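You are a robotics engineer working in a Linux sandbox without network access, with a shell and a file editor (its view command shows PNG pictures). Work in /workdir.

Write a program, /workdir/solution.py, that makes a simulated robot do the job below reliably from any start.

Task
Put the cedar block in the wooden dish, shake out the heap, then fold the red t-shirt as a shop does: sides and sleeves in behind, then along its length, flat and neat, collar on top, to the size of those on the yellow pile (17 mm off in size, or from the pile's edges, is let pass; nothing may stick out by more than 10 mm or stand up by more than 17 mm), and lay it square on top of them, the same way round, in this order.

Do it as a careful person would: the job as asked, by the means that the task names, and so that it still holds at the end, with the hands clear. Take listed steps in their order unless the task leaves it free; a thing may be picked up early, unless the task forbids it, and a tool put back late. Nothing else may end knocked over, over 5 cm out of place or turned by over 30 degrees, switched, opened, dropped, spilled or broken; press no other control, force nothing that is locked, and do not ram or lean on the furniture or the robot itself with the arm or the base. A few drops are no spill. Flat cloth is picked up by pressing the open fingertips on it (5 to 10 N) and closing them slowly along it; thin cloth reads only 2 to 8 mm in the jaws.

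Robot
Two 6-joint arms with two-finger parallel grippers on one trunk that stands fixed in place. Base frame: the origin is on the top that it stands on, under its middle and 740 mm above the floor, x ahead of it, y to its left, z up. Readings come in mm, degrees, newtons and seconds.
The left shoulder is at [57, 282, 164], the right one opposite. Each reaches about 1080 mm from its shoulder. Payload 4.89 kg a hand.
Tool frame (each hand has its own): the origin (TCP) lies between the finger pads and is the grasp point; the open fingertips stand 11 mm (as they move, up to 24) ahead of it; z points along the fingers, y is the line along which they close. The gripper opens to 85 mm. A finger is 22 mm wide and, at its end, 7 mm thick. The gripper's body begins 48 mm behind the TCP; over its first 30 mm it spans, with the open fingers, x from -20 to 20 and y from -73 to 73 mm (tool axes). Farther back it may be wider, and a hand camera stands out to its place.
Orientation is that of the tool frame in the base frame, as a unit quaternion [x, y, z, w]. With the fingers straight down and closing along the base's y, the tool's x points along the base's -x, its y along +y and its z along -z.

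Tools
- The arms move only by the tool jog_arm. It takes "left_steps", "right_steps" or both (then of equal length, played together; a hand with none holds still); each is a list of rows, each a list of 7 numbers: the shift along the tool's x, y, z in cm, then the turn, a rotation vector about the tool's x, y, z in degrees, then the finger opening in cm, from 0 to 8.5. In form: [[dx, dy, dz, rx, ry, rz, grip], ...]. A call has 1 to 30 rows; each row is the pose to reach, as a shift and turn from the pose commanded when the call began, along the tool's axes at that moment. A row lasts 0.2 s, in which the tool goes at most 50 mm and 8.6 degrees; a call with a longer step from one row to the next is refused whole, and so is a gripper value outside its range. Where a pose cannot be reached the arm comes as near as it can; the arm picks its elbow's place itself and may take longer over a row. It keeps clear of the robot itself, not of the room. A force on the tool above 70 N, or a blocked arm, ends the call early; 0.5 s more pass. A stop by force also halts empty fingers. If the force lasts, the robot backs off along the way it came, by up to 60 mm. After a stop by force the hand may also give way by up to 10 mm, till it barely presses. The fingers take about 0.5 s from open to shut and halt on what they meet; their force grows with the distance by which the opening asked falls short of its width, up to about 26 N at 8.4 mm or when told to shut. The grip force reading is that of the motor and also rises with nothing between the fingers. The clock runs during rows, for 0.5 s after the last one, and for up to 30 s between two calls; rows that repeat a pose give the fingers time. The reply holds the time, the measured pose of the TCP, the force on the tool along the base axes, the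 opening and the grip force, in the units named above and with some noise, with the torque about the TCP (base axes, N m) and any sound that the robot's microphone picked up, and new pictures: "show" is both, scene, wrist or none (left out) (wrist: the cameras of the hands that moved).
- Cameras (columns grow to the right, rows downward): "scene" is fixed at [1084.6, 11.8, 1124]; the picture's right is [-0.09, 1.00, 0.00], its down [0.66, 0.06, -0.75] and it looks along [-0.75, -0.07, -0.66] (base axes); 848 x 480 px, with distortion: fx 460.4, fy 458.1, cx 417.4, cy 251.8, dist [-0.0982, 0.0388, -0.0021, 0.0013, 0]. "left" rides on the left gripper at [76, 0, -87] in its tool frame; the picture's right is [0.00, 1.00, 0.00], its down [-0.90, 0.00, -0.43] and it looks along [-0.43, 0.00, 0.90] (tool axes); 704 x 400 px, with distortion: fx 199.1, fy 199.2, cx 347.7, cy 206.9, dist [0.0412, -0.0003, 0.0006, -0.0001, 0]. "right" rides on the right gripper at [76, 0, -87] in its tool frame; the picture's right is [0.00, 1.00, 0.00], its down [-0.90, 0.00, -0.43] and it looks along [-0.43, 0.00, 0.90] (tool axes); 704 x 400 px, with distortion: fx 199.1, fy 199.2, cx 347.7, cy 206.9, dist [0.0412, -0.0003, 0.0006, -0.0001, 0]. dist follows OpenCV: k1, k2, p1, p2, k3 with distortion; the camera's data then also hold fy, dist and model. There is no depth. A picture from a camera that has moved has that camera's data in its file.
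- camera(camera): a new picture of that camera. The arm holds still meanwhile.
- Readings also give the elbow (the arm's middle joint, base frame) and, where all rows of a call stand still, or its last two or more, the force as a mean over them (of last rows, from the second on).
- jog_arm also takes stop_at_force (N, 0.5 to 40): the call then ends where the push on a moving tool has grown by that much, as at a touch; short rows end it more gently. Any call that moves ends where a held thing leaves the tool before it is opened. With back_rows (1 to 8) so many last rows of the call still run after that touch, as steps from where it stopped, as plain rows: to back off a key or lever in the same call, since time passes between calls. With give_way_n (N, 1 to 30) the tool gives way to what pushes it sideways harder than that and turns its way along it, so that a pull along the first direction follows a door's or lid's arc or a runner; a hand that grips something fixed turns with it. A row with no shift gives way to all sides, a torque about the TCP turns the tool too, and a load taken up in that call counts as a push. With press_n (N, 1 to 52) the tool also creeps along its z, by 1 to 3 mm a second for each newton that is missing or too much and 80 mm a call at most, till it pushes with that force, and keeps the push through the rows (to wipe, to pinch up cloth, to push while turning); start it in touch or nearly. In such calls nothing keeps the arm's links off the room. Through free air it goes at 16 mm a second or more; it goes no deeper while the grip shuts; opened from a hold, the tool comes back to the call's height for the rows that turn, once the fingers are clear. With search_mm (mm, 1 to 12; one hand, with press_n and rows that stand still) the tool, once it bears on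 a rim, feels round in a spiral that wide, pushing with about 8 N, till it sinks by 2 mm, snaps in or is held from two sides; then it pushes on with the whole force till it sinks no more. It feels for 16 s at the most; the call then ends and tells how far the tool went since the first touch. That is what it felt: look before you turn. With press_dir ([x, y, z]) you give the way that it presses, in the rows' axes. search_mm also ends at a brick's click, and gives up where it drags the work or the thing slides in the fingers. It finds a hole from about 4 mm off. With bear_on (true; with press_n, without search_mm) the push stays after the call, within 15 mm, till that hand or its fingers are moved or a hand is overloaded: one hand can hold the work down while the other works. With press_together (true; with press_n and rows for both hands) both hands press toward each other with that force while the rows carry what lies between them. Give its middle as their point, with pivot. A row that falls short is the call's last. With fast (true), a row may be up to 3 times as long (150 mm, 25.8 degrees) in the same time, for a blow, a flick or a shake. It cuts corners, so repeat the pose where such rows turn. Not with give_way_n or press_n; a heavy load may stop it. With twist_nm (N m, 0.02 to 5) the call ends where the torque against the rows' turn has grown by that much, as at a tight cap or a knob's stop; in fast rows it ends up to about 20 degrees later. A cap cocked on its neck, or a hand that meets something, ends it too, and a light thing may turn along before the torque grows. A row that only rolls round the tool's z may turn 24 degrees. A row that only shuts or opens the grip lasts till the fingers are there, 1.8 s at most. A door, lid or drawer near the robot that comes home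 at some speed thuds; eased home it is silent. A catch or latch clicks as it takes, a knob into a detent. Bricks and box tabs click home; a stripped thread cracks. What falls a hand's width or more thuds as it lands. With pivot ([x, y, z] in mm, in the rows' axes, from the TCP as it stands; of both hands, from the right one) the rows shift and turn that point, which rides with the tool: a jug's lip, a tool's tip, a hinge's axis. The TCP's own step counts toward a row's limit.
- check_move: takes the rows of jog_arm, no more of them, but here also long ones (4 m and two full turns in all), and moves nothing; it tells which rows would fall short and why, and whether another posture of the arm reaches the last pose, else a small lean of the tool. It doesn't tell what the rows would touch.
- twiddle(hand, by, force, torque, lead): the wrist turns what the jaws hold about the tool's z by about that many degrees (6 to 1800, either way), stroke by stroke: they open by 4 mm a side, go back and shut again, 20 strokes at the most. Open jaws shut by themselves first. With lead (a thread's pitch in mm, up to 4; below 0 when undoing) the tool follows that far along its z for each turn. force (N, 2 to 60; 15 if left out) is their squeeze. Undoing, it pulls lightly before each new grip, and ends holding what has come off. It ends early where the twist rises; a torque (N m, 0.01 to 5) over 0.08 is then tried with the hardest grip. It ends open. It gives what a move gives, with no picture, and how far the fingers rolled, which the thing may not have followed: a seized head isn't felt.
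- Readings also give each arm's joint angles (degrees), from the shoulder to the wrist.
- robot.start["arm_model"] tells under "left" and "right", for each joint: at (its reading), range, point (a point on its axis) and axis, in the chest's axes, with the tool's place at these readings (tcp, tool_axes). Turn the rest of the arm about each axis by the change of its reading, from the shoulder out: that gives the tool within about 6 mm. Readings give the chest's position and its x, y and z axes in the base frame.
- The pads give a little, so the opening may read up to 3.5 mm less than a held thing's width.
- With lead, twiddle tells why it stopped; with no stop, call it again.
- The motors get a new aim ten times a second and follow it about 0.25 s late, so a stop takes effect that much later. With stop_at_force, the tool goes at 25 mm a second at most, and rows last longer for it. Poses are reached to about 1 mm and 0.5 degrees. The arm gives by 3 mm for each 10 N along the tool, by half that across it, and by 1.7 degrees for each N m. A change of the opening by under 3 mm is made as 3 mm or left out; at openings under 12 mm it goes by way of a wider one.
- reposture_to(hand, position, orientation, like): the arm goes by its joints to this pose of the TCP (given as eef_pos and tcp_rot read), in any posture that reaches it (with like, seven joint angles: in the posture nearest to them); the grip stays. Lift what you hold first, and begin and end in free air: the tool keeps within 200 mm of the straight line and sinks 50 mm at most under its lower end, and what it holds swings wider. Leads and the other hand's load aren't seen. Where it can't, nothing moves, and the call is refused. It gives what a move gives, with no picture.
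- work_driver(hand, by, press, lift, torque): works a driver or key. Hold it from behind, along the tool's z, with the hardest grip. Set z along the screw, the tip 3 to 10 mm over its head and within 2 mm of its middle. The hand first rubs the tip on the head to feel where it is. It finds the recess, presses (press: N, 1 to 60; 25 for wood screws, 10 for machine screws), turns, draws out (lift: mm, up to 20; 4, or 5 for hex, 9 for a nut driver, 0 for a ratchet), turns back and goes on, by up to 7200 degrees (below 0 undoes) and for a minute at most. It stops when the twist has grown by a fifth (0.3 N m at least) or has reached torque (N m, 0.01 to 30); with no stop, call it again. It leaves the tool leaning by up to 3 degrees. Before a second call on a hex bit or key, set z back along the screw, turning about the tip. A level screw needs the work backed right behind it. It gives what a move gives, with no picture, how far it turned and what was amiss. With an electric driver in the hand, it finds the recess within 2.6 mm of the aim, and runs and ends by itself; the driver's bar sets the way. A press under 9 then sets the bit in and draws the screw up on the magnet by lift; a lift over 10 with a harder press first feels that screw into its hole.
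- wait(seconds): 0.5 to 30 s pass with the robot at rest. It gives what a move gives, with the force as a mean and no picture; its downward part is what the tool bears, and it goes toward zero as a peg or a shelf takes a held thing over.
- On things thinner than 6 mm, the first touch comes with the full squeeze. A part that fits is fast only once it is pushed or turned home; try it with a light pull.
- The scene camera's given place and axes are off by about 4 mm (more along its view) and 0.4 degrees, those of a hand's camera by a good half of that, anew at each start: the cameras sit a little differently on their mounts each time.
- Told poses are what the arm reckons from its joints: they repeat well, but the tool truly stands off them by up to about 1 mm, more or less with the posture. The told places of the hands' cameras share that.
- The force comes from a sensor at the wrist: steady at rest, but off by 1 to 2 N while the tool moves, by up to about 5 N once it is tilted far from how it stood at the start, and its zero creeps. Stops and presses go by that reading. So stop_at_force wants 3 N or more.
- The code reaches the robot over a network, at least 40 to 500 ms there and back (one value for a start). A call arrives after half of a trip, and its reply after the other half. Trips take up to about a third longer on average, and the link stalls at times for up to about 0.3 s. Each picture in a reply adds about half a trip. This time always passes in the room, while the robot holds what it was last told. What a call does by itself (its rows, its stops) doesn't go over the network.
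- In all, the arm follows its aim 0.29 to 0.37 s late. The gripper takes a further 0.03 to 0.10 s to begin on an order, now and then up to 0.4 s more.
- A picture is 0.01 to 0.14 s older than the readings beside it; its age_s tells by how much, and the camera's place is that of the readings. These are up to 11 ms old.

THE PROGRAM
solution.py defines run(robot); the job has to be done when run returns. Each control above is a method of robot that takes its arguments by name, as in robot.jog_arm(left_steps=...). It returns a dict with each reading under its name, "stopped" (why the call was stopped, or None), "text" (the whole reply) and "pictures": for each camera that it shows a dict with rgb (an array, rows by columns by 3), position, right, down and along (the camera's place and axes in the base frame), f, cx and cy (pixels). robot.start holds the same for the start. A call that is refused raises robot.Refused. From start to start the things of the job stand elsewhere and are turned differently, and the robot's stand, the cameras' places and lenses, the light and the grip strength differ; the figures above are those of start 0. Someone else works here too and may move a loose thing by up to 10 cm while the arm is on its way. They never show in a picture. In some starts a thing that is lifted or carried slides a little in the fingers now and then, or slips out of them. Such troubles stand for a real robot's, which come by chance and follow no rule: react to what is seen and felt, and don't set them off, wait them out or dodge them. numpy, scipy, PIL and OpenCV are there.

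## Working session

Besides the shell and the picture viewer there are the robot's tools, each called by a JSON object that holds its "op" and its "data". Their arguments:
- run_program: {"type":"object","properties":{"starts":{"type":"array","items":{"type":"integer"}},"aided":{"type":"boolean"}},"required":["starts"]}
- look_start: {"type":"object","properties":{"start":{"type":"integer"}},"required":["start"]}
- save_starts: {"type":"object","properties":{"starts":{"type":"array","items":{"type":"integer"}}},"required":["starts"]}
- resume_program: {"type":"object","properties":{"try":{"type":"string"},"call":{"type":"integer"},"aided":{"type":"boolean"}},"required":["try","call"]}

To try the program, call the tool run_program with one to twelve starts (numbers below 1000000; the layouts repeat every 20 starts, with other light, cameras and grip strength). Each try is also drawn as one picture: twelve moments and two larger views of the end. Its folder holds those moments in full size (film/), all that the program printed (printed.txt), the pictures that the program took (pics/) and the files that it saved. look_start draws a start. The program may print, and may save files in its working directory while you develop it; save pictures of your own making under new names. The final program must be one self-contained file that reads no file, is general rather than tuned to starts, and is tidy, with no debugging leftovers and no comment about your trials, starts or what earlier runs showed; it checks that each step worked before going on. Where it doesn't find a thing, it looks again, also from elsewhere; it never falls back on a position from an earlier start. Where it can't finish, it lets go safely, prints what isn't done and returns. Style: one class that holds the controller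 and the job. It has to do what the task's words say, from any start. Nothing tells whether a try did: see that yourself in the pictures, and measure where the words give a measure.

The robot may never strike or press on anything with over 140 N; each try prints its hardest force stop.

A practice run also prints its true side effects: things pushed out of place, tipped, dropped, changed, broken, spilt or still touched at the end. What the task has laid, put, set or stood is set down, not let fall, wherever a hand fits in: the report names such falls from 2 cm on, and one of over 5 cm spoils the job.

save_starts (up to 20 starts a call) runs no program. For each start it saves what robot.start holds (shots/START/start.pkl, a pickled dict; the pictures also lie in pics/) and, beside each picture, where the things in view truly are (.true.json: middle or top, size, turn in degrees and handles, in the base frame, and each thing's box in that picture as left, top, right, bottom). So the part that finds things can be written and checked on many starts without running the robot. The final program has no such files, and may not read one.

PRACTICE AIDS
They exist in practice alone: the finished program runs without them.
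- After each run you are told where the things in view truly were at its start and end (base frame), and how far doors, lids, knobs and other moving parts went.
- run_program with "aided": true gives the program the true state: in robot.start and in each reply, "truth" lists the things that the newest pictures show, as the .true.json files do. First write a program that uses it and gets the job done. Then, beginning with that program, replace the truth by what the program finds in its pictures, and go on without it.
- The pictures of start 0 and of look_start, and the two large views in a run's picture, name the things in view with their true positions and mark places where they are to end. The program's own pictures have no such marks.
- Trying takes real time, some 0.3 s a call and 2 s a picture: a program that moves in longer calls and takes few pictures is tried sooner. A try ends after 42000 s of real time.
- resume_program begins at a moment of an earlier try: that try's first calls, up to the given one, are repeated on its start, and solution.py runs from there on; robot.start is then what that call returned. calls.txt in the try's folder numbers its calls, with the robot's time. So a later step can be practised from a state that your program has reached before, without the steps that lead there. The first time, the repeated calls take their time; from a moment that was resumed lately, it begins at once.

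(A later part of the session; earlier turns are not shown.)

```bash
cd /workdir; cat src/c_job.py | sed -n 420,802p
```

```text
            return cost

        def best(lays):
            cost = self.luck.uniform(0, 4 * min(self.setbacks, 6), len(lays))
            for drag, weight, overhang in ((0, 1, 1), (70, 0.05, 0.01)):
                where = laid(lays, points + (drag, 0))
                cost += weight * (np.maximum(28 - sample(free, where), 0) ** 2).sum(1) / 25
                cost += overhang * (np.maximum(where[..., 0] - self.edge + 18, 0) ** 2).sum(1) / 25
            cost += (length(laid(lays, points).mean(1) - (self.edge - 280, -140)) / 100) ** 2
            for count, (choices, height, most) in enumerate(tasks):
                keep = np.argsort(cost)[:1200 // (count + 1)]
                lays, cost = lays[keep], cost[keep]
                cost += np.minimum(np.min([awkward(lays, pairs, height) for pairs in choices], 0), most)
            return lays[np.argsort(cost)]

        def lattice(*axes):
            return np.stack(np.meshgrid(*axes), -1).reshape(-1, 3).astype(float)

        rough = best(lattice(np.arange(60, 620, 35), np.arange(-400, 200, 35), np.arange(-30, 211, 12)))
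        fine = best(rough[0] + lattice(np.arange(-24, 25, 12), np.arange(-24, 25, 12), (-6, 0, 6)))
        return np.vstack([fine[:3], rough[:12]])

    def lay(self, outline, held=((0, 1), (0, -1)), later=(), parting=LET_GO):
        """Lower the hanging cloth while drawing it over the top, and let go.

        The outline, the held pair and the later tasks share one frame; gives where that frame comes to lie.
        """
        held = np.array(held, float)
        edge = frame(held.mean(0), bearing(held[0] - held[1]) - 90)
        outline, width = in_box(edge, outline), self.hold()[4]
        later = [([in_box(edge, np.array(pairs, float)) for pairs in choices], most) for choices, most in later]
        deep = outline[:, 0].max()
        for x, y, line in self.plan_lay(outline, later, max(width, 130)):
            out = heading(line - 90)
            stops = [np.r_[(x, y) + out * far, height, line, width]
                     for far, height in ((deep + 130, deep + 25), (22, 20), (0, 7), (-parting[-1][0], 7))]
            if self.plan(self.carried(stops))[1] > 2:
                break
        else:
            raise RuntimeError("there is no room to lay the shirt down")
        self.carry([stops[0]] * 3, 35)
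        self.carry(stops[1:3], 35)
        self.ends, self.tried = [self.at[hand][:2] for hand in self.holding], []
        self.release(parting, -out)
        return frame(from_box(frame(vec(x, y), line - 90), in_box(edge, vec(0, 0))), line - 90 - edge.angle)

    def set_down(self, cloth):
        """Bring what is still in the hands down onto the top."""
        if cloth and self.hold()[2] > 170:
            self.hang(490, self.hold()[4])
            self.lay(ROPE)
        else:
            self.move({hand: [changed(self.at[hand], 10 * cloth - self.at[hand][2])] for hand in self.holding},
                      12, stop_at_force=5)

    def recover(self, trouble, cloth=True):
        """Get free and put down whatever is still held after a step went wrong."""
        print("setback:", trouble)
        self.setbacks += 1
        empty = [hand for hand in self.holding if self.opening(hand) < 1]
        self.holding = tuple(hand for hand in self.holding if hand not in empty)
        with suppress(RuntimeError):
            self.make_room()
        with suppress(RuntimeError):
            if empty:
                self.move({hand: [changed(self.at[hand], 30, opening=20)] for hand in empty})
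                self.travel({hand: ASIDE[hand] for hand in empty})
        for gently in (cloth, False):
            with suppress(RuntimeError):
                if self.holding:
                    self.set_down(gently)
                    break
        with suppress(RuntimeError):
            if self.holding:
                self.release([(0, 24 if cloth else 60)] * 3)

    # ------------------------------------------------------------------------ shaking out

    def draw_out(self, shirt):
        """Pick the heap up by one of its tips, shake it and draw it out over the top."""
        corners = np.vstack([tips(shirt.mask), shirt.middle])
        places = np.array([inside(shirt.depth, corner, 12) for corner in corners])
        floors, liking = self.footing(places)
        liking = liking + length(corners - (self.edge - 250, -140)) / 15 - length(corners - shirt.middle) / 10
        choices = []
        for hand, yaws in (("left", np.arange(-120, 31, 30)), ("right", np.arange(-30, 121, 30))):
            stances, cost = self.one_hand_stance(hand, places, 0.5, yaws, 44)
            cost += liking + self.doubt(hand, places) + self.luck.normal(0, 1.5, len(cost))
            choices.append((cost.min(), hand, changed(stances[cost.argmin()], floors[cost.argmin()])))
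        _, hand, stance = min(choices, key=lambda choice: choice[0])
        self.ends = []
        self.pinch({hand: stance})
        self.hang(490)
        self.lay(ROPE, later=[(either_way([(-12, 0), (420, 0)]), np.inf)])

    def open_up(self, shirt):
        """Take cloth that shows no known edge by an end that was held last and the tip farthest from there.

        A tip that hung lowest is a true corner of the shirt, so the newer of two ends is liked better.
        """
        corners = np.vstack([tips(shirt.mask), shirt.middle])
        ends = [corners[length(corners - end).argmin()] for end in self.ends]
        if len(ends) == 1:
            far = corners[length(corners - ends[0]).argmax()]
        else:
            far = corners[abs((corners - ends[0]) @ leftward(unit(self.ends[1] - self.ends[0]))).argmax()]
        choices = []
        for age, end in enumerate(ends):
            for inset in (0, 25, 50):
                pair = [inside(shirt.depth, place, 12) for place in (far, end + inset * unit(far - end))]
                bias = 200 * age + 10 * max(220 - length(end - far), 0) + 6 * inset
                for order in (1, -1):
                    stance, cost = self.stance_for(pair[::order])
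                    choices.append((cost + bias, stance, order))
        cost, stance, order = min(choices, key=lambda choice: choice[0])
        if cost > 900:
            return self.draw_out(shirt)
        self.pinch(stance)
        self.ends = []
        self.hang(470)
        half = self.hold()[4] / 2
        deep = np.clip(560 - half, 330, 430)
        self.lay(np.array([(0, half + 20), (deep, 150), (deep, -150), (0, -half - 20)]))
        self.ends = self.ends[::order]

    def relay(self, shirt):
        """Take the shirt by an edge that shows clearly, shake it and lay it anew. Gives that edge, if there was one.

        The face that hangs toward the robot comes to lie underneath. The shirt lies best when it is laid
        by its top without being turned over; a lay by its flank leads up to that, and one by its hem to both.
        """
        choices = []
        for held, known, liking in ((BY_TOP, shirt.top > (0.58 if shirt.overlap > 0.9 else 0.7) and shirt.overlap > 0.72, (0, 140)),
                                    (BY_FLANK, shirt.hem > 0.8 and shirt.overlap > 0.82, (70, 70)),
                                    (BY_HEM, shirt.hem > 0.68 and shirt.overlap > 0.6, (200, 200))):
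            for turned in (False, True) if known else ():
                wanted = placed(shirt.fit, held * FLIP if turned else held)
                pair = [inside(shirt.depth, place, 13) for place in wanted]
                astray = length(pair - wanted)[int(held is BY_FLANK):].max()
                stance, cost = self.stance_for(pair)
                face_up = shirt.face_up != turned
                again = sum(length(pair - end).min() < 70 for end in self.ends) == 2
                cost += liking[turned] + (astray / 12) ** 4 + 150 * (not face_up) + 300 * again
                choices.append((cost, stance, held, face_up))
        cost, stance, held, face_up = min(choices, key=lambda choice: choice[0], default=(np.inf,) * 4)
        if cost > 900:
            return None
        if face_up and held is not BY_HEM:
            next_pair = BY_SIDE * FLIP if held is BY_TOP else BY_TOP
        else:
            next_pair = BY_FLANK if face_up else BY_FLANK * FLIP
        self.pinch(stance)
        if held is BY_FLANK:
            self.hang(470)
        else:
            self.hang(440, np.clip(length(held[0] - held[1]), self.hold()[4] + 6, self.hold()[4] + 25))
        later = [([[next_pair]], np.inf)]
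        if held is BY_HEM and face_up != shirt.face_up:
            self.lay(SHIRT, held, later + [([[held, held - (40, 0)]], np.inf)], STROKE)
        else:
            self.lay(SHIRT, held, later)
        return held

    def shake_out(self):
        """Work the cloth until it lies flat and face up; gives the stance for its first fold."""
        self.ends, held, relays = [], None, 0
        for count in range(20):
            if self.reply["time_s"] > PATIENCE:
                break
            try:
                shirt = self.see_shirt()
                if (held is BY_TOP or count > 11) and shirt.face_up and shirt.flat:
                    stance, cost = self.stance_for(placed(shirt.fit, BY_SIDE * FLIP + ((0, 0), (0, 9))), (0, 20, -20))
                    if cost < 900:
                        return stance
                self.setbacks += count > 5
                held = self.relay(shirt) if relays < 6 else None
                relays = 0 if held is None else relays + 1
                if held is None:
                    (self.open_up if self.ends else self.draw_out)(shirt)
            except RuntimeError as trouble:
                self.recover(trouble)
        raise RuntimeError("the shirt does not come to lie flat")

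    # ------------------------------------------------------------------------ folding

    def first_side(self, stance):
        """Lift the shirt along its first fold and lay it face down, with that side hanging in behind."""
        self.pinch({hand: changed(goal, -1) for hand, goal in stance.items()})
        self.hang(380, self.hold()[4] + 6)
        later = [(either_way([(404, 101), (404, -65)], [(-35, 92), (-35, -68)]), np.inf),
                 (either_way([(306, -216), (16, -128)], [(306, 50), (16, -34)]), np.inf),
                 ([[[(168, 76), (168, -60)]]], 150)]
        laid = self.lay(ONE_SIDE_IN, BY_SIDE, later)
        self.work = frame(from_box(laid, (212, -40)), laid.angle)

    def fold_over(self, work, options, landing, flick=False):
        """Pinch an edge at two places, from its rim up to two feet, and turn it over onto two targets.

        The options are (feet, targets) in the work's frame, the best first. With flick the outer fingers
        dip to scoop up several layers, and the turn is too quick for loose parts to fall out. The fingers
        then stroke the pinched rim flat as they leave.
        """
        choices = []
        for count, option in enumerate(options):
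            for order in ([0, 1], [1, 0]):
                feet, targets = from_box(work, option)[:, order]
                way = unit((targets - feet).sum(0))
                twist = wrap(2 * (bearing(way) + 90 - line_of(feet))) / 2
                stance, cost = self.stance_for(feet - way * 14, (twist,), -1.5 * flick, lean=-5 * flick * way, drift=10 * way)
                cost += best_stances(targets[None], 8, self.edge, (twist,), (0, 22, -22, 44, -44))[1][0]
                choices.append((cost + 400 * bool(count), stance, way, targets, vec(*landing)[order]))
        _, stance, way, targets, landing = min(choices, key=lambda choice: choice[0])
        self.pinch(stance, way)
        arcs = {}
        for hand, target, height in zip(HANDS, targets, landing):
            start = self.at[hand]
            chord = target - start[:2]
            top = max(0.37 * length(chord), 28)
            arcs[hand] = [pose(start[:2] + chord * (1 - np.cos(np.pi * share)) / 2,
                               top * np.sin(np.pi * share) ** (1 + flick) + height * share ** 0.5,
                               start[3], 0, start[4:6] * (1 - share)) for share in np.linspace(0, 1, 19)[1:]]
        paths, room = self.plan(arcs)
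        paths = {hand: np.vstack([path[::-3 if flick else -1][::-1], path[-1]]) for hand, path in paths.items()}
        self.play(paths, room, fast=flick)
        self.check_grip()
        self.release(STROKE, way)

    def second_side(self, work):
        """Turn the other side and its sleeve in, by the hem's corner and the cuff's tip."""
        points = in_box(work, work.outline)
        fold = work.size[1] / 2
        hem = np.median([span(work, 0, fold - v)[0] for v in range(30, 210, 15)])
        side = np.median([span(work, 1, hem + u)[0] for u in range(15, 65, 8)])
        cuff = points[(points @ vec(0.1, -1)).argmax()]
        feet = np.array([(hem + 16, side + 22), cuff + (0, 32)])
        targets = feet * FLIP + 2 * np.outer((max(fold - 175, side + 50), fold - 190), (0, 1))
        self.work = frame(from_box(work, (0, fold - 91)), work.angle)
        self.fold_over(work, [(feet, targets)], (9, 12))

    def collar_down(self, work):
        """Turn the upper half over onto the lower one, which brings the front and the collar on top."""
        low, high = (np.median([span(work, 1, u).mean() for u in stations])
                     for stations in ((-190, -175, -150), (130, 150, 170)))
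        fold = work.size[0] / 2 - FOLDED_LENGTH
        options = []
        for sides in ((76, -76), (52, -80), (80, -52)):
            feet = np.array([(span(work, 0, high + 76 * np.sign(v))[1] - 27, high + v) for v in sides])
            options.append((feet, feet * -FLIP + (2 * fold, low - high - 2)))
        self.work = frame(from_box(work, (fold - FOLDED_LENGTH / 2 - 15, 0)), work.angle)
        self.fold_over(work, options, (16, 16), flick=True)

    # ------------------------------------------------------------------------ stacking

    def tow(self, work, goal):
        """Pull the packet by the middle of its fold toward a place where two hands can take it."""
        place = from_box(work, (span(work, 0, 0)[1] - 11, 0))
        way = goal - place
        choices = [self.one_hand_stance(hand, place[None], 1, vec(work.angle + turn), 30) + (hand,)
                   for hand, turn in (("right", -90), ("left", -90), ("left", -270))]
        stances, _, hand = min(choices, key=lambda choice: choice[1][0])
        self.pinch({hand: stances[0]}, -heading(work.angle))
        turn = np.clip(wrap(bearing(way) - work.angle), -45, 45) * min(length(way) / 200, 1)
        self.work = frame(goal - 100 * heading(work.angle + turn), work.angle + turn)
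        start = self.at[hand]
        self.move({hand: [pose(start[:2] + way * share, 14, start[3] + turn * share) for share in (0.1, 1)]}, 22)
        self.check_grip()
        self.release(OFF_FOLD, heading(self.work.angle))

    def stack(self, work):
        """Take the packet by its fold and draw it up onto the pile."""
        clear = within(self.pile, work.outline).max() < -15
        if clear:
            self.see_pile()
        goal = frame(self.pile.middle, self.pile.angle + 180)
        pair = np.array([(span(work, 0, v)[1] - 11, v) for v in (68, -68)])
        stance, cost = self.stance_for(from_box(work, pair), (0,), opening=30, drift=-10 * heading(work.angle))
        end = frame(from_box(goal, pair.mean(0) - (8, 0)), goal.angle)
        if cost > 900:
            if not clear:
                raise RuntimeError("the folded shirt cannot be taken where it lies")
            return self.tow(work, np.maximum(from_box(end, (-170, -215)), (320, -np.inf)))
        self.pinch(stance, -heading(work.angle))
        start = self.hold()
        line = start[3] + wrap(goal.angle - work.angle)
        first = np.r_[in_box(end, start[:2]), start[2], start[3] - line]
        routes = list(self.routes(first)) or [np.vstack([first + (10, 0, 60, 0), ONTO_PILE[2:]])]
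        routes = [[np.r_[from_box(end, stop[:2]), stop[2], line + stop[3], start[4]] for stop in route] for route in routes]
        stops = max(routes, key=lambda stops: min(self.plan(self.carried(stops), 20)[1], 2))
        try:
            self.carry(stops, 20)
        finally:
            self.work = frame(self.hold()[:2] - 103 * heading(self.hold()[3] - 90), self.hold()[3] - 90)
        self.release(OFF_FOLD, heading(goal.angle))

    @staticmethod
    def routes(start):
        """The hands' ways from a start onto the pile, as seen from their end: (along, to the left, height, turn).

        The packet's tail passes behind the pile, as far back as may be, and is in line before it climbs.
        The hands are at their highest then, so that it does not drag the top shirt along.
        """
        for back, turn in ((300, 35), (285, 22), (260, 30), (245, 22), (225, 30), (205, 35)):
            swing = np.array([(-back, -150, 105, turn + 25), (-back, -30, 105, turn),
                              (5 - back, 22, 105, turn / 3), (-58 - 0.7 * back, 22, 120, -4)])
            swing[:, :2] += 165 * heading(swing[:, 3])
            if start[1] > swing[0, 1] - 60:
                swing = swing[swing[:, 1].argmax():]
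            if start[1] < swing[0, 1] - 60:
                shares = np.minimum(vec(45, 110) / length(swing[0, :2] - start[:2]), (0.4, 0.8))
                lifted = start + np.outer(shares, swing[0] - start)
                lifted[:, 2] = 45, 85
                yield np.vstack([lifted, swing, ONTO_PILE[ONTO_PILE[:, 0] > swing[-1, 0] + 10]])

    def pat(self, work):
        """Pat the packet flat with the fingertips."""
        rows = [(u, v * (-1) ** k) for k, u in enumerate((-55, -15, 25, 70)) for v in (40, -40)]
        spots = [pose(place, PILE_TOP + 12, wrap(work.angle), 33) for place in from_box(work, rows)]
        self.travel({"left": changed(spots[0], 38)})
        self.move({"left": [changed(spot, rise) for spot in spots for rise in (38, 8, 0, 0, 38)]})

    def check_packet(self, leeway):
        """The packet has to be of the pile's size, lie square on it with its fold at the right end, and flat."""
        work = self.see_work()
        points = in_box(self.pile, work.outline)
        off_edges = abs(np.array([points.max(0), -points.min(0)]) - PILE_SIZE / 2).max()
        sticking_out = -within(work, work.outline).min()
        if work.stage != "packet" or abs(work.size - PILE_SIZE).max() > leeway or sticking_out > leeway - 5:
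            raise RuntimeError("the shirt has lost its shape")
        colour, seen, table = self.on_table(self.picture("left"), PILE_TOP)
        beside = -within(work, GRID)
        showing = patches((yellowness(colour) > 0.19) & seen & table & (beside > leeway) & (beside < 40), 400)
        if off_edges > leeway + 1 or showing or abs(wrap(work.angle - self.pile.angle - 180)) > 6:
            raise RuntimeError("the shirt does not lie square on the pile")
        pictures = [self.look("left", work.middle + shift, 190) for shift in ((-70, -55), (-70, 55), (-10, 0))]
        heights = relief(pictures, work, PILE_TOP)
        if np.percentile(heights, 98) > np.median(heights) + leeway:
            raise RuntimeError("the shirt does not lie flat")

    def fold_and_stack(self):
        """Go by what the cloth looks like, step by step, until it lies on the pile."""
        self.first_side(self.shake_out())
        steps = {"one side in": self.second_side, "strip": self.collar_down, "packet": self.stack}
        for _ in range(10):
            work = self.see_work()
            if work.stage is None:
                break
            if work.stage == "packet" and length(work.middle - self.pile.middle) < 40:
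                return self.pat(work)
            try:
                steps[work.stage](work)
            except RuntimeError as trouble:
                self.recover(trouble)
        raise RuntimeError("a fold did not come out neatly")

    # ------------------------------------------------------------------------ the whole job

    def do_shirt(self):
        for leeway in (13, 14, 15, 15, 16):
            try:
                self.fold_and_stack()
                return self.check_packet(leeway)
            except RuntimeError as trouble:
                self.recover(trouble)
        raise RuntimeError("the shirt does not come to lie neatly")

    def run(self):
        to_do = ["the block is not in the dish", "the shirt is not folded and on the pile"]
        try:
            self.survey()
            self.clear_pile()
            to_do.pop(0)
            self.see_pile()
            self.do_shirt()
            to_do = ["the block is no longer in the dish"]
            if not self.see_block_in_dish():
                self.clear_pile()
            to_do = []
        except RuntimeError as trouble:
            self.recover(trouble)
        with suppress(RuntimeError):
            self.travel(PARKED)
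        print("not done: " + "; ".join(to_do) if to_do else "done")
```

```bash
cd /workdir; for d in runs/044_*; do echo == $d; grep -hE "STEREO|tapforce|setback|ONPILE" $d/log.txt | cut -c1-200; done
```

```text
== runs/044_start181
 78   228  2569 STEREO strip 34.0 [4, 14, 24, 42]
 83   249  2813 tapforce [-2, 0, 6]
 89   257  2823 STEREO strip_pat 33.0 [4, 12, 22, 38]
 95   272  2951 setback: stopped in row 4 (left hand): the held thing left the tool; the commanded pose is now the measured one
129   360  4046 work packet UP {'middle': [420, 153], 'angle': 5.7, 'size': [229, 184]} R [-95, -95, -94, -92, -90, -90, -89, -91] L [92, 96, 94, 93, 91, 91, 91, 88] ONPILE [0, -2, 3, -2] off [1, 2] t
135   366  4052 STEREO raw 72.0 [56, 62, 66, 68]
144   386  4183 STEREO pat 72.0 [54, 60, 64, 66]
148   404  4353 tapforce [-1, 1, 5]
154   412  4362 STEREO edges 69.0 [54, 60, 64, 66]
157   421  4450 tapforce [-1, 0, 8]
163   427  4457 STEREO end 69.0 [54, 60, 64, 66]
167   441  4616 tapforce [-1, 2, 6]
173   447  4623 STEREO bump 68.0 [54, 60, 62, 66]
175   449  4626 work packet UP {'middle': [421, 152], 'angle': 5.6, 'size': [232, 190]} R [-95, -97, -96, -96, -94, -93, -93, -93] L [96, 98, 97, 95, 95, 94, 94, 92] ONPILE [3, -2, 3, 1] off [2, 0] tu
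183   462  4658 STEREO nudge 67.0 [54, 60, 64, 66]
185   464  4660 work packet UP {'middle': [421, 151], 'angle': 5.7, 'size': [232, 191]} R [-95, -97, -95, -96, -94, -94, -93, -93] L [97, 98, 98, 96, 96, 95, 95, 92] ONPILE [2, -2, 3, 1] off [2, 0] tu
== runs/044_start182
 97   291  4053 STEREO strip 44.0 [4, 10, 16, 24]
102   312  4228 tapforce [-2, 0, 8]
108   317  4234 STEREO strip_pat 27.0 [2, 8, 14, 16]
128   372  4831 work packet UP {'middle': [447, 228], 'angle': 2.1, 'size': [228, 184]} R [-94, -91, -92, -92, -93, -92, -93, -92] L [92, 94, 91, 92, 91, 92, 93, 93] ONPILE [-7, 3, 0, -3] off [-5, 1] 
134   378  4838 STEREO raw 75.0 [62, 66, 74, 76]
143   397  5074 STEREO pat 76.0 [60, 64, 70, 72]
147   414  5324 tapforce [-1, -1, 6]
153   421  5331 STEREO edges 71.0 [60, 64, 70, 72]
156   429  5400 tapforce [-2, -1, 8]
162   434  5407 STEREO end 70.0 [60, 64, 70, 72]
166   447  5547 tapforce [-2, 0, 8]
172   452  5554 STEREO bump 68.0 [60, 64, 68, 70]
174   454  5556 work packet UP {'middle': [447, 227], 'angle': 2.1, 'size': [228, 188]} R [-93, -94, -95, -93, -94, -91, -92, -93] L [95, 95, 94, 95, 94, 93, 94, 95] ONPILE [-6, 3, 1, -1] off [-5, 0] 
182   466  5587 STEREO nudge 68.0 [60, 64, 68, 70]
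184   468  5589 work packet UP {'middle': [447, 227], 'angle': 2.1, 'size': [228, 188]} R [-93, -94, -94, -93, -94, -93, -92, -93] L [93, 95, 94, 95, 94, 93, 94, 94] ONPILE [-6, 3, 1, -1] off [-5, 0] 
== runs/044_start183
103   301  3882 STEREO strip 35.0 [6, 12, 22, 24]
121   354  4490 work packet UP {'middle': [458, 270], 'angle': 9.6, 'size': [226, 190]} R [-93, -95, -95, -95, -94, -94, -94, -95] L [97, 96, 96, 95, 95, 95, 95, 95] ONPILE [-7, 2, 4, 1] off [-4, 1] t
127   358  4496 STEREO raw 73.0 [56, 62, 70, 72]
136   376  4629 STEREO pat 71.0 [56, 60, 68, 70]
140   393  4793 tapforce [0, -1, 3]
146   400  4801 STEREO edges 71.0 [56, 60, 66, 68]
149   410  4936 tapforce [0, -1, 10]
155   415  4944 STEREO end 71.0 [56, 60, 68, 70]
159   429  5204 tapforce [-1, 0, 10]
165   433  5211 STEREO bump 70.0 [56, 60, 66, 68]
167   435  5213 work packet UP {'middle': [460, 271], 'angle': 9.9, 'size': [227, 190]} R [-94, -96, -96, -96, -94, -94, -94, -96] L [97, 97, 95, 96, 95, 96, 95, 94] ONPILE [-4, 0, 5, 0] off [-2, 2] t
175   447  5263 STEREO nudge 70.0 [56, 60, 66, 68]
177   448  5265 work packet UP {'middle': [460, 270], 'angle': 10.2, 'size': [228, 191]} R [-95, -96, -97, -97, -94, -93, -95, -95] L [98, 99, 97, 96, 95, 95, 95, 95] ONPILE [-4, 0, 4, 0] off [-2, 1] 
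== runs/044_start184
 63   166  2554 setback: the arms have no room for a move
163   514  6338 STEREO strip 29.0 [8, 16, 24, 26]
181   567  6826 work packet UP {'middle': [425, 216], 'angle': -1.4, 'size': [229, 182]} R [-91, -91, -92, -96, -91, -91, -90, -87] L [91, 93, 92, 93, 91, 90, 88, 87] ONPILE [3, -3, 3, -4] off [3, 4] 
187   572  6832 STEREO raw 77.0 [56, 64, 70, 72]
196   589  6941 STEREO pat 73.0 [54, 60, 66, 68]
200   606  7068 tapforce [0, 0, 5]
206   612  7076 STEREO edges 72.0 [56, 62, 66, 68]
209   620  7141 tapforce [-1, -1, 9]
215   625  7147 STEREO end 72.0 [56, 60, 66, 68]
219   639  7292 tapforce [-2, 0, 19]
225   644  7299 STEREO bump 71.0 [56, 60, 66, 68]
227   647  7302 work packet UP {'middle': [428, 214], 'angle': -1.4, 'size': [231, 186]} R [-93, -93, -94, -97, -91, -90, -88, -87] L [93, 96, 94, 95, 93, 90, 88, 87] ONPILE [7, -5, 3, 0] off [6, 2] t
235   659  7331 STEREO nudge 71.0 [54, 60, 66, 68]
237   660  7333 work packet UP {'middle': [428, 213], 'angle': -1.4, 'size': [231, 185]} R [-93, -94, -93, -97, -90, -90, -87, -87] L [94, 96, 95, 93, 92, 90, 89, 88] ONPILE [6, -5, 3, 0] off [6, 1] t
== runs/044_start185
 15    22    25 setback: stopped in row 5 (right hand): the held thing left the tool; the commanded pose is now the measured one
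 76   185  2002 setback: stopped in row 11 (left hand): the force on the tool passed its limit at 78 N (the readings are from after the stop); the commanded pose is now the measured one
124   334  3855 STEREO strip 23.0 [4, 12, 18, 20]
129   354  4061 tapforce [-2, -1, 8]
135   359  4067 STEREO strip_pat 23.0 [2, 10, 14, 16]
155   416  4690 work packet UP {'middle': [479, 236], 'angle': 0.7, 'size': [238, 190]} R [-92, -94, -94, -95, -95, -95, -93, -94] L [92, 94, 96, 95, 95, 95, 95, 96] ONPILE [8, 5, 7, -1] off [1, 4] tu
161   421  4695 STEREO raw 75.0 [56, 64, 74, 74]
170   437  4835 STEREO pat 74.0 [56, 62, 70, 72]
174   452  5088 tapforce [-1, 0, 5]
180   458  5096 STEREO edges 74.0 [56, 62, 70, 72]
183   466  5222 tapforce [-2, 1, 6]
189   471  5229 STEREO end 74.0 [54, 62, 70, 72]
193   483  5404 tapforce [-3, 1, 11]
199   488  5412 STEREO bump 73.0 [56, 62, 70, 72]
201   490  5414 work packet UP {'middle': [482, 235], 'angle': 0.7, 'size': [239, 192]} R [-92, -96, -96, -96, -95, -95, -93, -93] L [94, 96, 98, 96, 97, 97, 95, 95] ONPILE [10, 3, 9, -1] off [4, 4] t
209   502  5445 STEREO nudge 73.0 [56, 62, 70, 72]
211   505  5448 work packet UP {'middle': [481, 237], 'angle': 0.3, 'size': [240, 192]} R [-95, -98, -98, -96, -96, -96, -96, -94] L [93, 95, 96, 96, 96, 96, 94, 94] ONPILE [10, 5, 9, 1] off [3, 5] tu
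== runs/044_start187
 95   282  3693 STEREO strip 26.0 [0, 14, 24, 42]
100   304  3885 tapforce [-2, 0, 7]
106   310  3892 STEREO strip_pat 25.0 [6, 12, 18, 34]
134   379  4568 work packet UP {'middle': [472, 175], 'angle': -2.2, 'size': [221, 176]} R [-93, -92, -92, -91, -88, -87, -88, -91] L [93, 90, 91, 89, 86, 85, 84, 85] ONPILE [-6, -3, 2, -2] off [-2, 2
140   384  4574 STEREO raw 83.0 [56, 60, 76, 78]
149   400  4708 STEREO pat 79.0 [56, 60, 72, 74]
153   416  4872 tapforce [0, 0, 6]
159   423  4886 STEREO edges 78.0 [56, 60, 70, 74]
162   431  5036 tapforce [-1, 0, 6]
168   436  5044 STEREO end 78.0 [56, 60, 70, 74]
172   448  5294 tapforce [-1, 2, 11]
178   454  5303 STEREO bump 76.0 [56, 60, 70, 72]
180   455  5306 work packet UP {'middle': [474, 174], 'angle': -2.2, 'size': [222, 179]} R [-92, -93, -92, -90, -89, -88, -91, -90] L [94, 91, 92, 91, 89, 88, 87, 88] ONPILE [-3, -3, 2, 0] off [0, 1] 
188   468  5346 STEREO nudge 77.0 [56, 60, 70, 72]
190   470  5348 work packet UP {'middle': [474, 173], 'angle': -2.2, 'size': [221, 180]} R [-93, -92, -92, -89, -90, -87, -88, -89] L [93, 92, 93, 91, 88, 89, 86, 89] ONPILE [-3, -5, 2, 0] off [0, 0] 
== runs/044_start189
 77   232  2872 STEREO strip 30.0 [4, 14, 18, 22]
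 82   255  3175 tapforce [-1, -1, 20]
 88   262  3185 STEREO strip_pat 27.0 [2, 12, 16, 20]
108   323  3969 work packet UP {'middle': [440, 286], 'angle': 20.6, 'size': [246, 198]} R [-93, -96, -101, -100, -100, -99, -98, -95] L [98, 101, 100, 99, 99, 99, 97, 97] ONPILE [7, 8, 10, 1] off [-1
114   330  3977 STEREO raw 76.0 [58, 64, 70, 74]
123   350  4120 STEREO pat 73.0 [56, 64, 68, 70]
127   366  4294 tapforce [0, 0, 3]
133   374  4305 STEREO edges 72.0 [56, 62, 70, 70]
136   383  4395 tapforce [-2, -1, 9]
142   390  4402 STEREO end 72.0 [56, 64, 68, 70]
146   404  4585 tapforce [-2, -1, 13]
152   410  4595 STEREO bump 70.0 [56, 64, 68, 70]
154   413  4597 work packet UP {'middle': [440, 286], 'angle': 21.0, 'size': [245, 201]} R [-94, -97, -102, -102, -101, -100, -100, -96] L [101, 101, 100, 99, 100, 100, 101, 99] ONPILE [7, 8, 11, 3] o
162   426  4633 STEREO nudge 70.0 [56, 62, 68, 70]
164   428  4636 work packet UP {'middle': [440, 286], 'angle': 21.2, 'size': [244, 201]} R [-94, -98, -102, -102, -101, -101, -100, -97] L [101, 102, 100, 100, 99, 99, 101, 99] ONPILE [7, 8, 11, 3] of
== runs/044_start192
 78   220  2582 STEREO strip 30.0 [4, 10, 16, 18]
 96   275  3479 work packet UP {'middle': [454, 235], 'angle': 7.8, 'size': [230, 199]} R [-101, -100, -101, -100, -99, -96, -97, -98] L [100, 100, 101, 100, 99, 98, 95, 90] ONPILE [2, -2, 4, 8] off [
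102   281  3486 STEREO raw 76.0 [58, 64, 72, 74]
111   299  3639 STEREO pat 75.0 [56, 60, 68, 70]
115   316  3806 tapforce [-1, -1, 2]
121   322  3814 STEREO edges 71.0 [58, 62, 68, 68]
124   331  3928 tapforce [-1, 0, 6]
130   336  3936 STEREO end 71.0 [56, 62, 68, 68]
134   350  4128 tapforce [-1, 0, 8]
140   355  4136 STEREO bump 70.0 [56, 60, 66, 68]
142   357  4138 work packet UP {'middle': [455, 235], 'angle': 9.2, 'size': [229, 200]} R [-101, -103, -103, -102, -99, -97, -99, -101] L [103, 102, 101, 101, 99, 98, 96, 89] ONPILE [2, -2, 4, 11] off
150   370  4175 STEREO nudge 70.0 [56, 60, 66, 68]
152   372  4177 work packet UP {'middle': [455, 235], 'angle': 9.1, 'size': [229, 200]} R [-103, -104, -104, -101, -99, -98, -98, -100] L [102, 103, 101, 101, 100, 98, 96, 89] ONPILE [3, -2, 3, 12] of
== runs/044_start193
117   364  5331 STEREO strip 23.0 [2, 14, 18, 28]
122   385  5458 tapforce [0, 0, 7]
128   392  5466 STEREO strip_pat 23.0 [4, 12, 18, 30]
156   462  5944 work packet UP {'middle': [443, 150], 'angle': -14.6, 'size': [229, 191]} R [-99, -99, -98, -96, -95, -94, -94, -92] L [98, 98, 96, 96, 94, 93, 92, 90] ONPILE [-3, 1, 2, 6] off [-2, 0]
162   466  5950 STEREO raw 75.0 [60, 66, 74, 74]
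171   483  6033 STEREO pat 73.0 [60, 64, 72, 72]
175   498  6157 tapforce [0, 0, 4]
181   505  6169 STEREO edges 70.0 [60, 64, 70, 72]
184   512  6225 tapforce [-1, 0, 7]
190   517  6231 STEREO end 70.0 [60, 64, 70, 72]
194   529  6362 tapforce [-1, 1, 8]
200   535  6371 STEREO bump 69.0 [60, 64, 70, 72]
202   538  6373 work packet UP {'middle': [444, 150], 'angle': -14.0, 'size': [233, 193]} R [-101, -101, -99, -98, -96, -95, -96, -97] L [102, 99, 98, 97, 96, 94, 93, 94] ONPILE [-2, 1, 4, 8] off [-1,
210   550  6415 STEREO nudge 69.0 [60, 64, 70, 72]
212   552  6417 work packet UP {'middle': [444, 149], 'angle': -14.2, 'size': [233, 194]} R [-101, -100, -99, -98, -96, -94, -95, -96] L [102, 99, 98, 97, 96, 94, 94, 95] ONPILE [-2, 1, 3, 9] off [-1,
== runs/044_start195
 81   251  3747 setback: the cloth is not in the left hand
== runs/044_start197
100   295  3628 STEREO strip 35.0 [6, 12, 22, 28]
119   350  4315 work packet UP {'middle': [412, 296], 'angle': -15.0, 'size': [227, 194]} R [-92, -93, -97, -106, -101, -99, -95, -93] L [98, 97, 96, 97, 97, 98, 97, 96] ONPILE [-2, -2, 4, 10] off [0,
125   354  4321 STEREO raw 79.0 [54, 60, 70, 74]
134   371  4438 STEREO pat 77.0 [52, 56, 66, 68]
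138   388  4597 tapforce [-2, 0, 8]
144   396  4608 STEREO edges 74.0 [52, 58, 66, 68]
147   403  4688 tapforce [-1, 0, 8]
153   408  4695 STEREO end 74.0 [54, 58, 66, 68]
157   421  4866 tapforce [-3, 0, 16]
163   426  4873 STEREO bump 73.0 [52, 58, 66, 70]
165   428  4876 work packet UP {'middle': [415, 296], 'angle': -14.5, 'size': [230, 193]} R [-92, -94, -102, -108, -100, -97, -97, -96] L [98, 97, 97, 96, 97, 96, 95, 96] ONPILE [2, -2, 3, 12] off [2,
173   440  4934 STEREO nudge 73.0 [54, 58, 66, 68]
175   442  4937 work packet UP {'middle': [415, 296], 'angle': -14.2, 'size': [229, 194]} R [-93, -93, -102, -106, -100, -98, -97, -96] L [99, 97, 97, 97, 98, 96, 96, 95] ONPILE [1, -2, 4, 11] off [2,
== runs/044_start199
 79   213  2735 STEREO strip 28.0 [4, 12, 20, 34]
105   279  3639 work packet UP {'middle': [385, 107], 'angle': 9.3, 'size': [226, 192]} R [-96, -96, -97, -96, -95, -96, -94, -92] L [99, 97, 97, 97, 96, 96, 96, 95] ONPILE [-8, 8, -2, 10] off [-8, -6
111   284  3645 STEREO raw 75.0 [56, 60, 70, 72]
120   300  3773 STEREO pat 72.0 [54, 60, 68, 70]
124   315  3963 tapforce [0, 1, 6]
130   321  3973 STEREO edges 72.0 [56, 60, 68, 70]
133   329  4061 tapforce [-1, 0, 9]
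139   334  4069 STEREO end 72.0 [54, 60, 66, 68]
143   346  4227 tapforce [-1, 0, 9]
149   350  4236 STEREO bump 70.0 [54, 60, 66, 68]
151   352  4239 work packet UP {'middle': [386, 108], 'angle': 10.0, 'size': [227, 196]} R [-97, -97, -99, -98, -98, -97, -96, -98] L [101, 99, 97, 99, 97, 97, 97, 97] ONPILE [-9, 6, 3, 11] off [-7, -
159   363  4275 STEREO nudge 71.0 [54, 60, 66, 68]
161   365  4277 work packet UP {'middle': [386, 107], 'angle': 10.5, 'size': [228, 196]} R [-97, -98, -98, -98, -98, -97, -97, -98] L [100, 98, 98, 99, 98, 98, 97, 97] ONPILE [-9, 8, 3, 12] off [-7, -
```

```bash
cd /workdir; python3 dev/show.py 6 $(for s in 182 185 187 197; do ls runs/044_start$s/s*_raw.png runs/044_start$s/s*[0-9]_pat.png runs/044_start$s/s*_edges.png runs/044_start$s/s*_end.png runs/044_start$s/s*_bump.png runs/044_start$s/s*_nudge.png; done); cat dev/show.py; ls -la pics/o.png
```

```text
import sys,cv2,numpy as np,glob
# show.py out cols files...
def mont(ims,cols,out,w=None):
    H=max(i.shape[0] for i in ims); W=max(i.shape[1] for i in ims)
    ims=[np.pad(i,((0,H-i.shape[0]),(0,W-i.shape[1]),(0,0))) for i in ims]
    while len(ims)%cols: ims.append(np.zeros_like(ims[0]))
    m=np.vstack([np.hstack(ims[k:k+cols]) for k in range(0,len(ims),cols)])
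    if w and m.shape[1]>w: m=cv2.resize(m,None,fx=w/m.shape[1],fy=w/m.shape[1],interpolation=cv2.INTER_AREA)
    cv2.imwrite(out,m)
if __name__=='__main__':
    ims=[]
    for f in sys.argv[2:]:
        im=cv2.imread(f); cv2.putText(im,f.split('/')[-2].split('_')[-1] if '/v' in f else f.split('/')[-1][:-4],(5,im.shape[0]-6),0,.5,(255,0,0),2); ims.append(im)
    mont(ims,int(sys.argv[1]),'/workdir/pics/o.png',1700)
-rw-r--r-- 1 agent agent 2323945 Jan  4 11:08 pics/o.png
```

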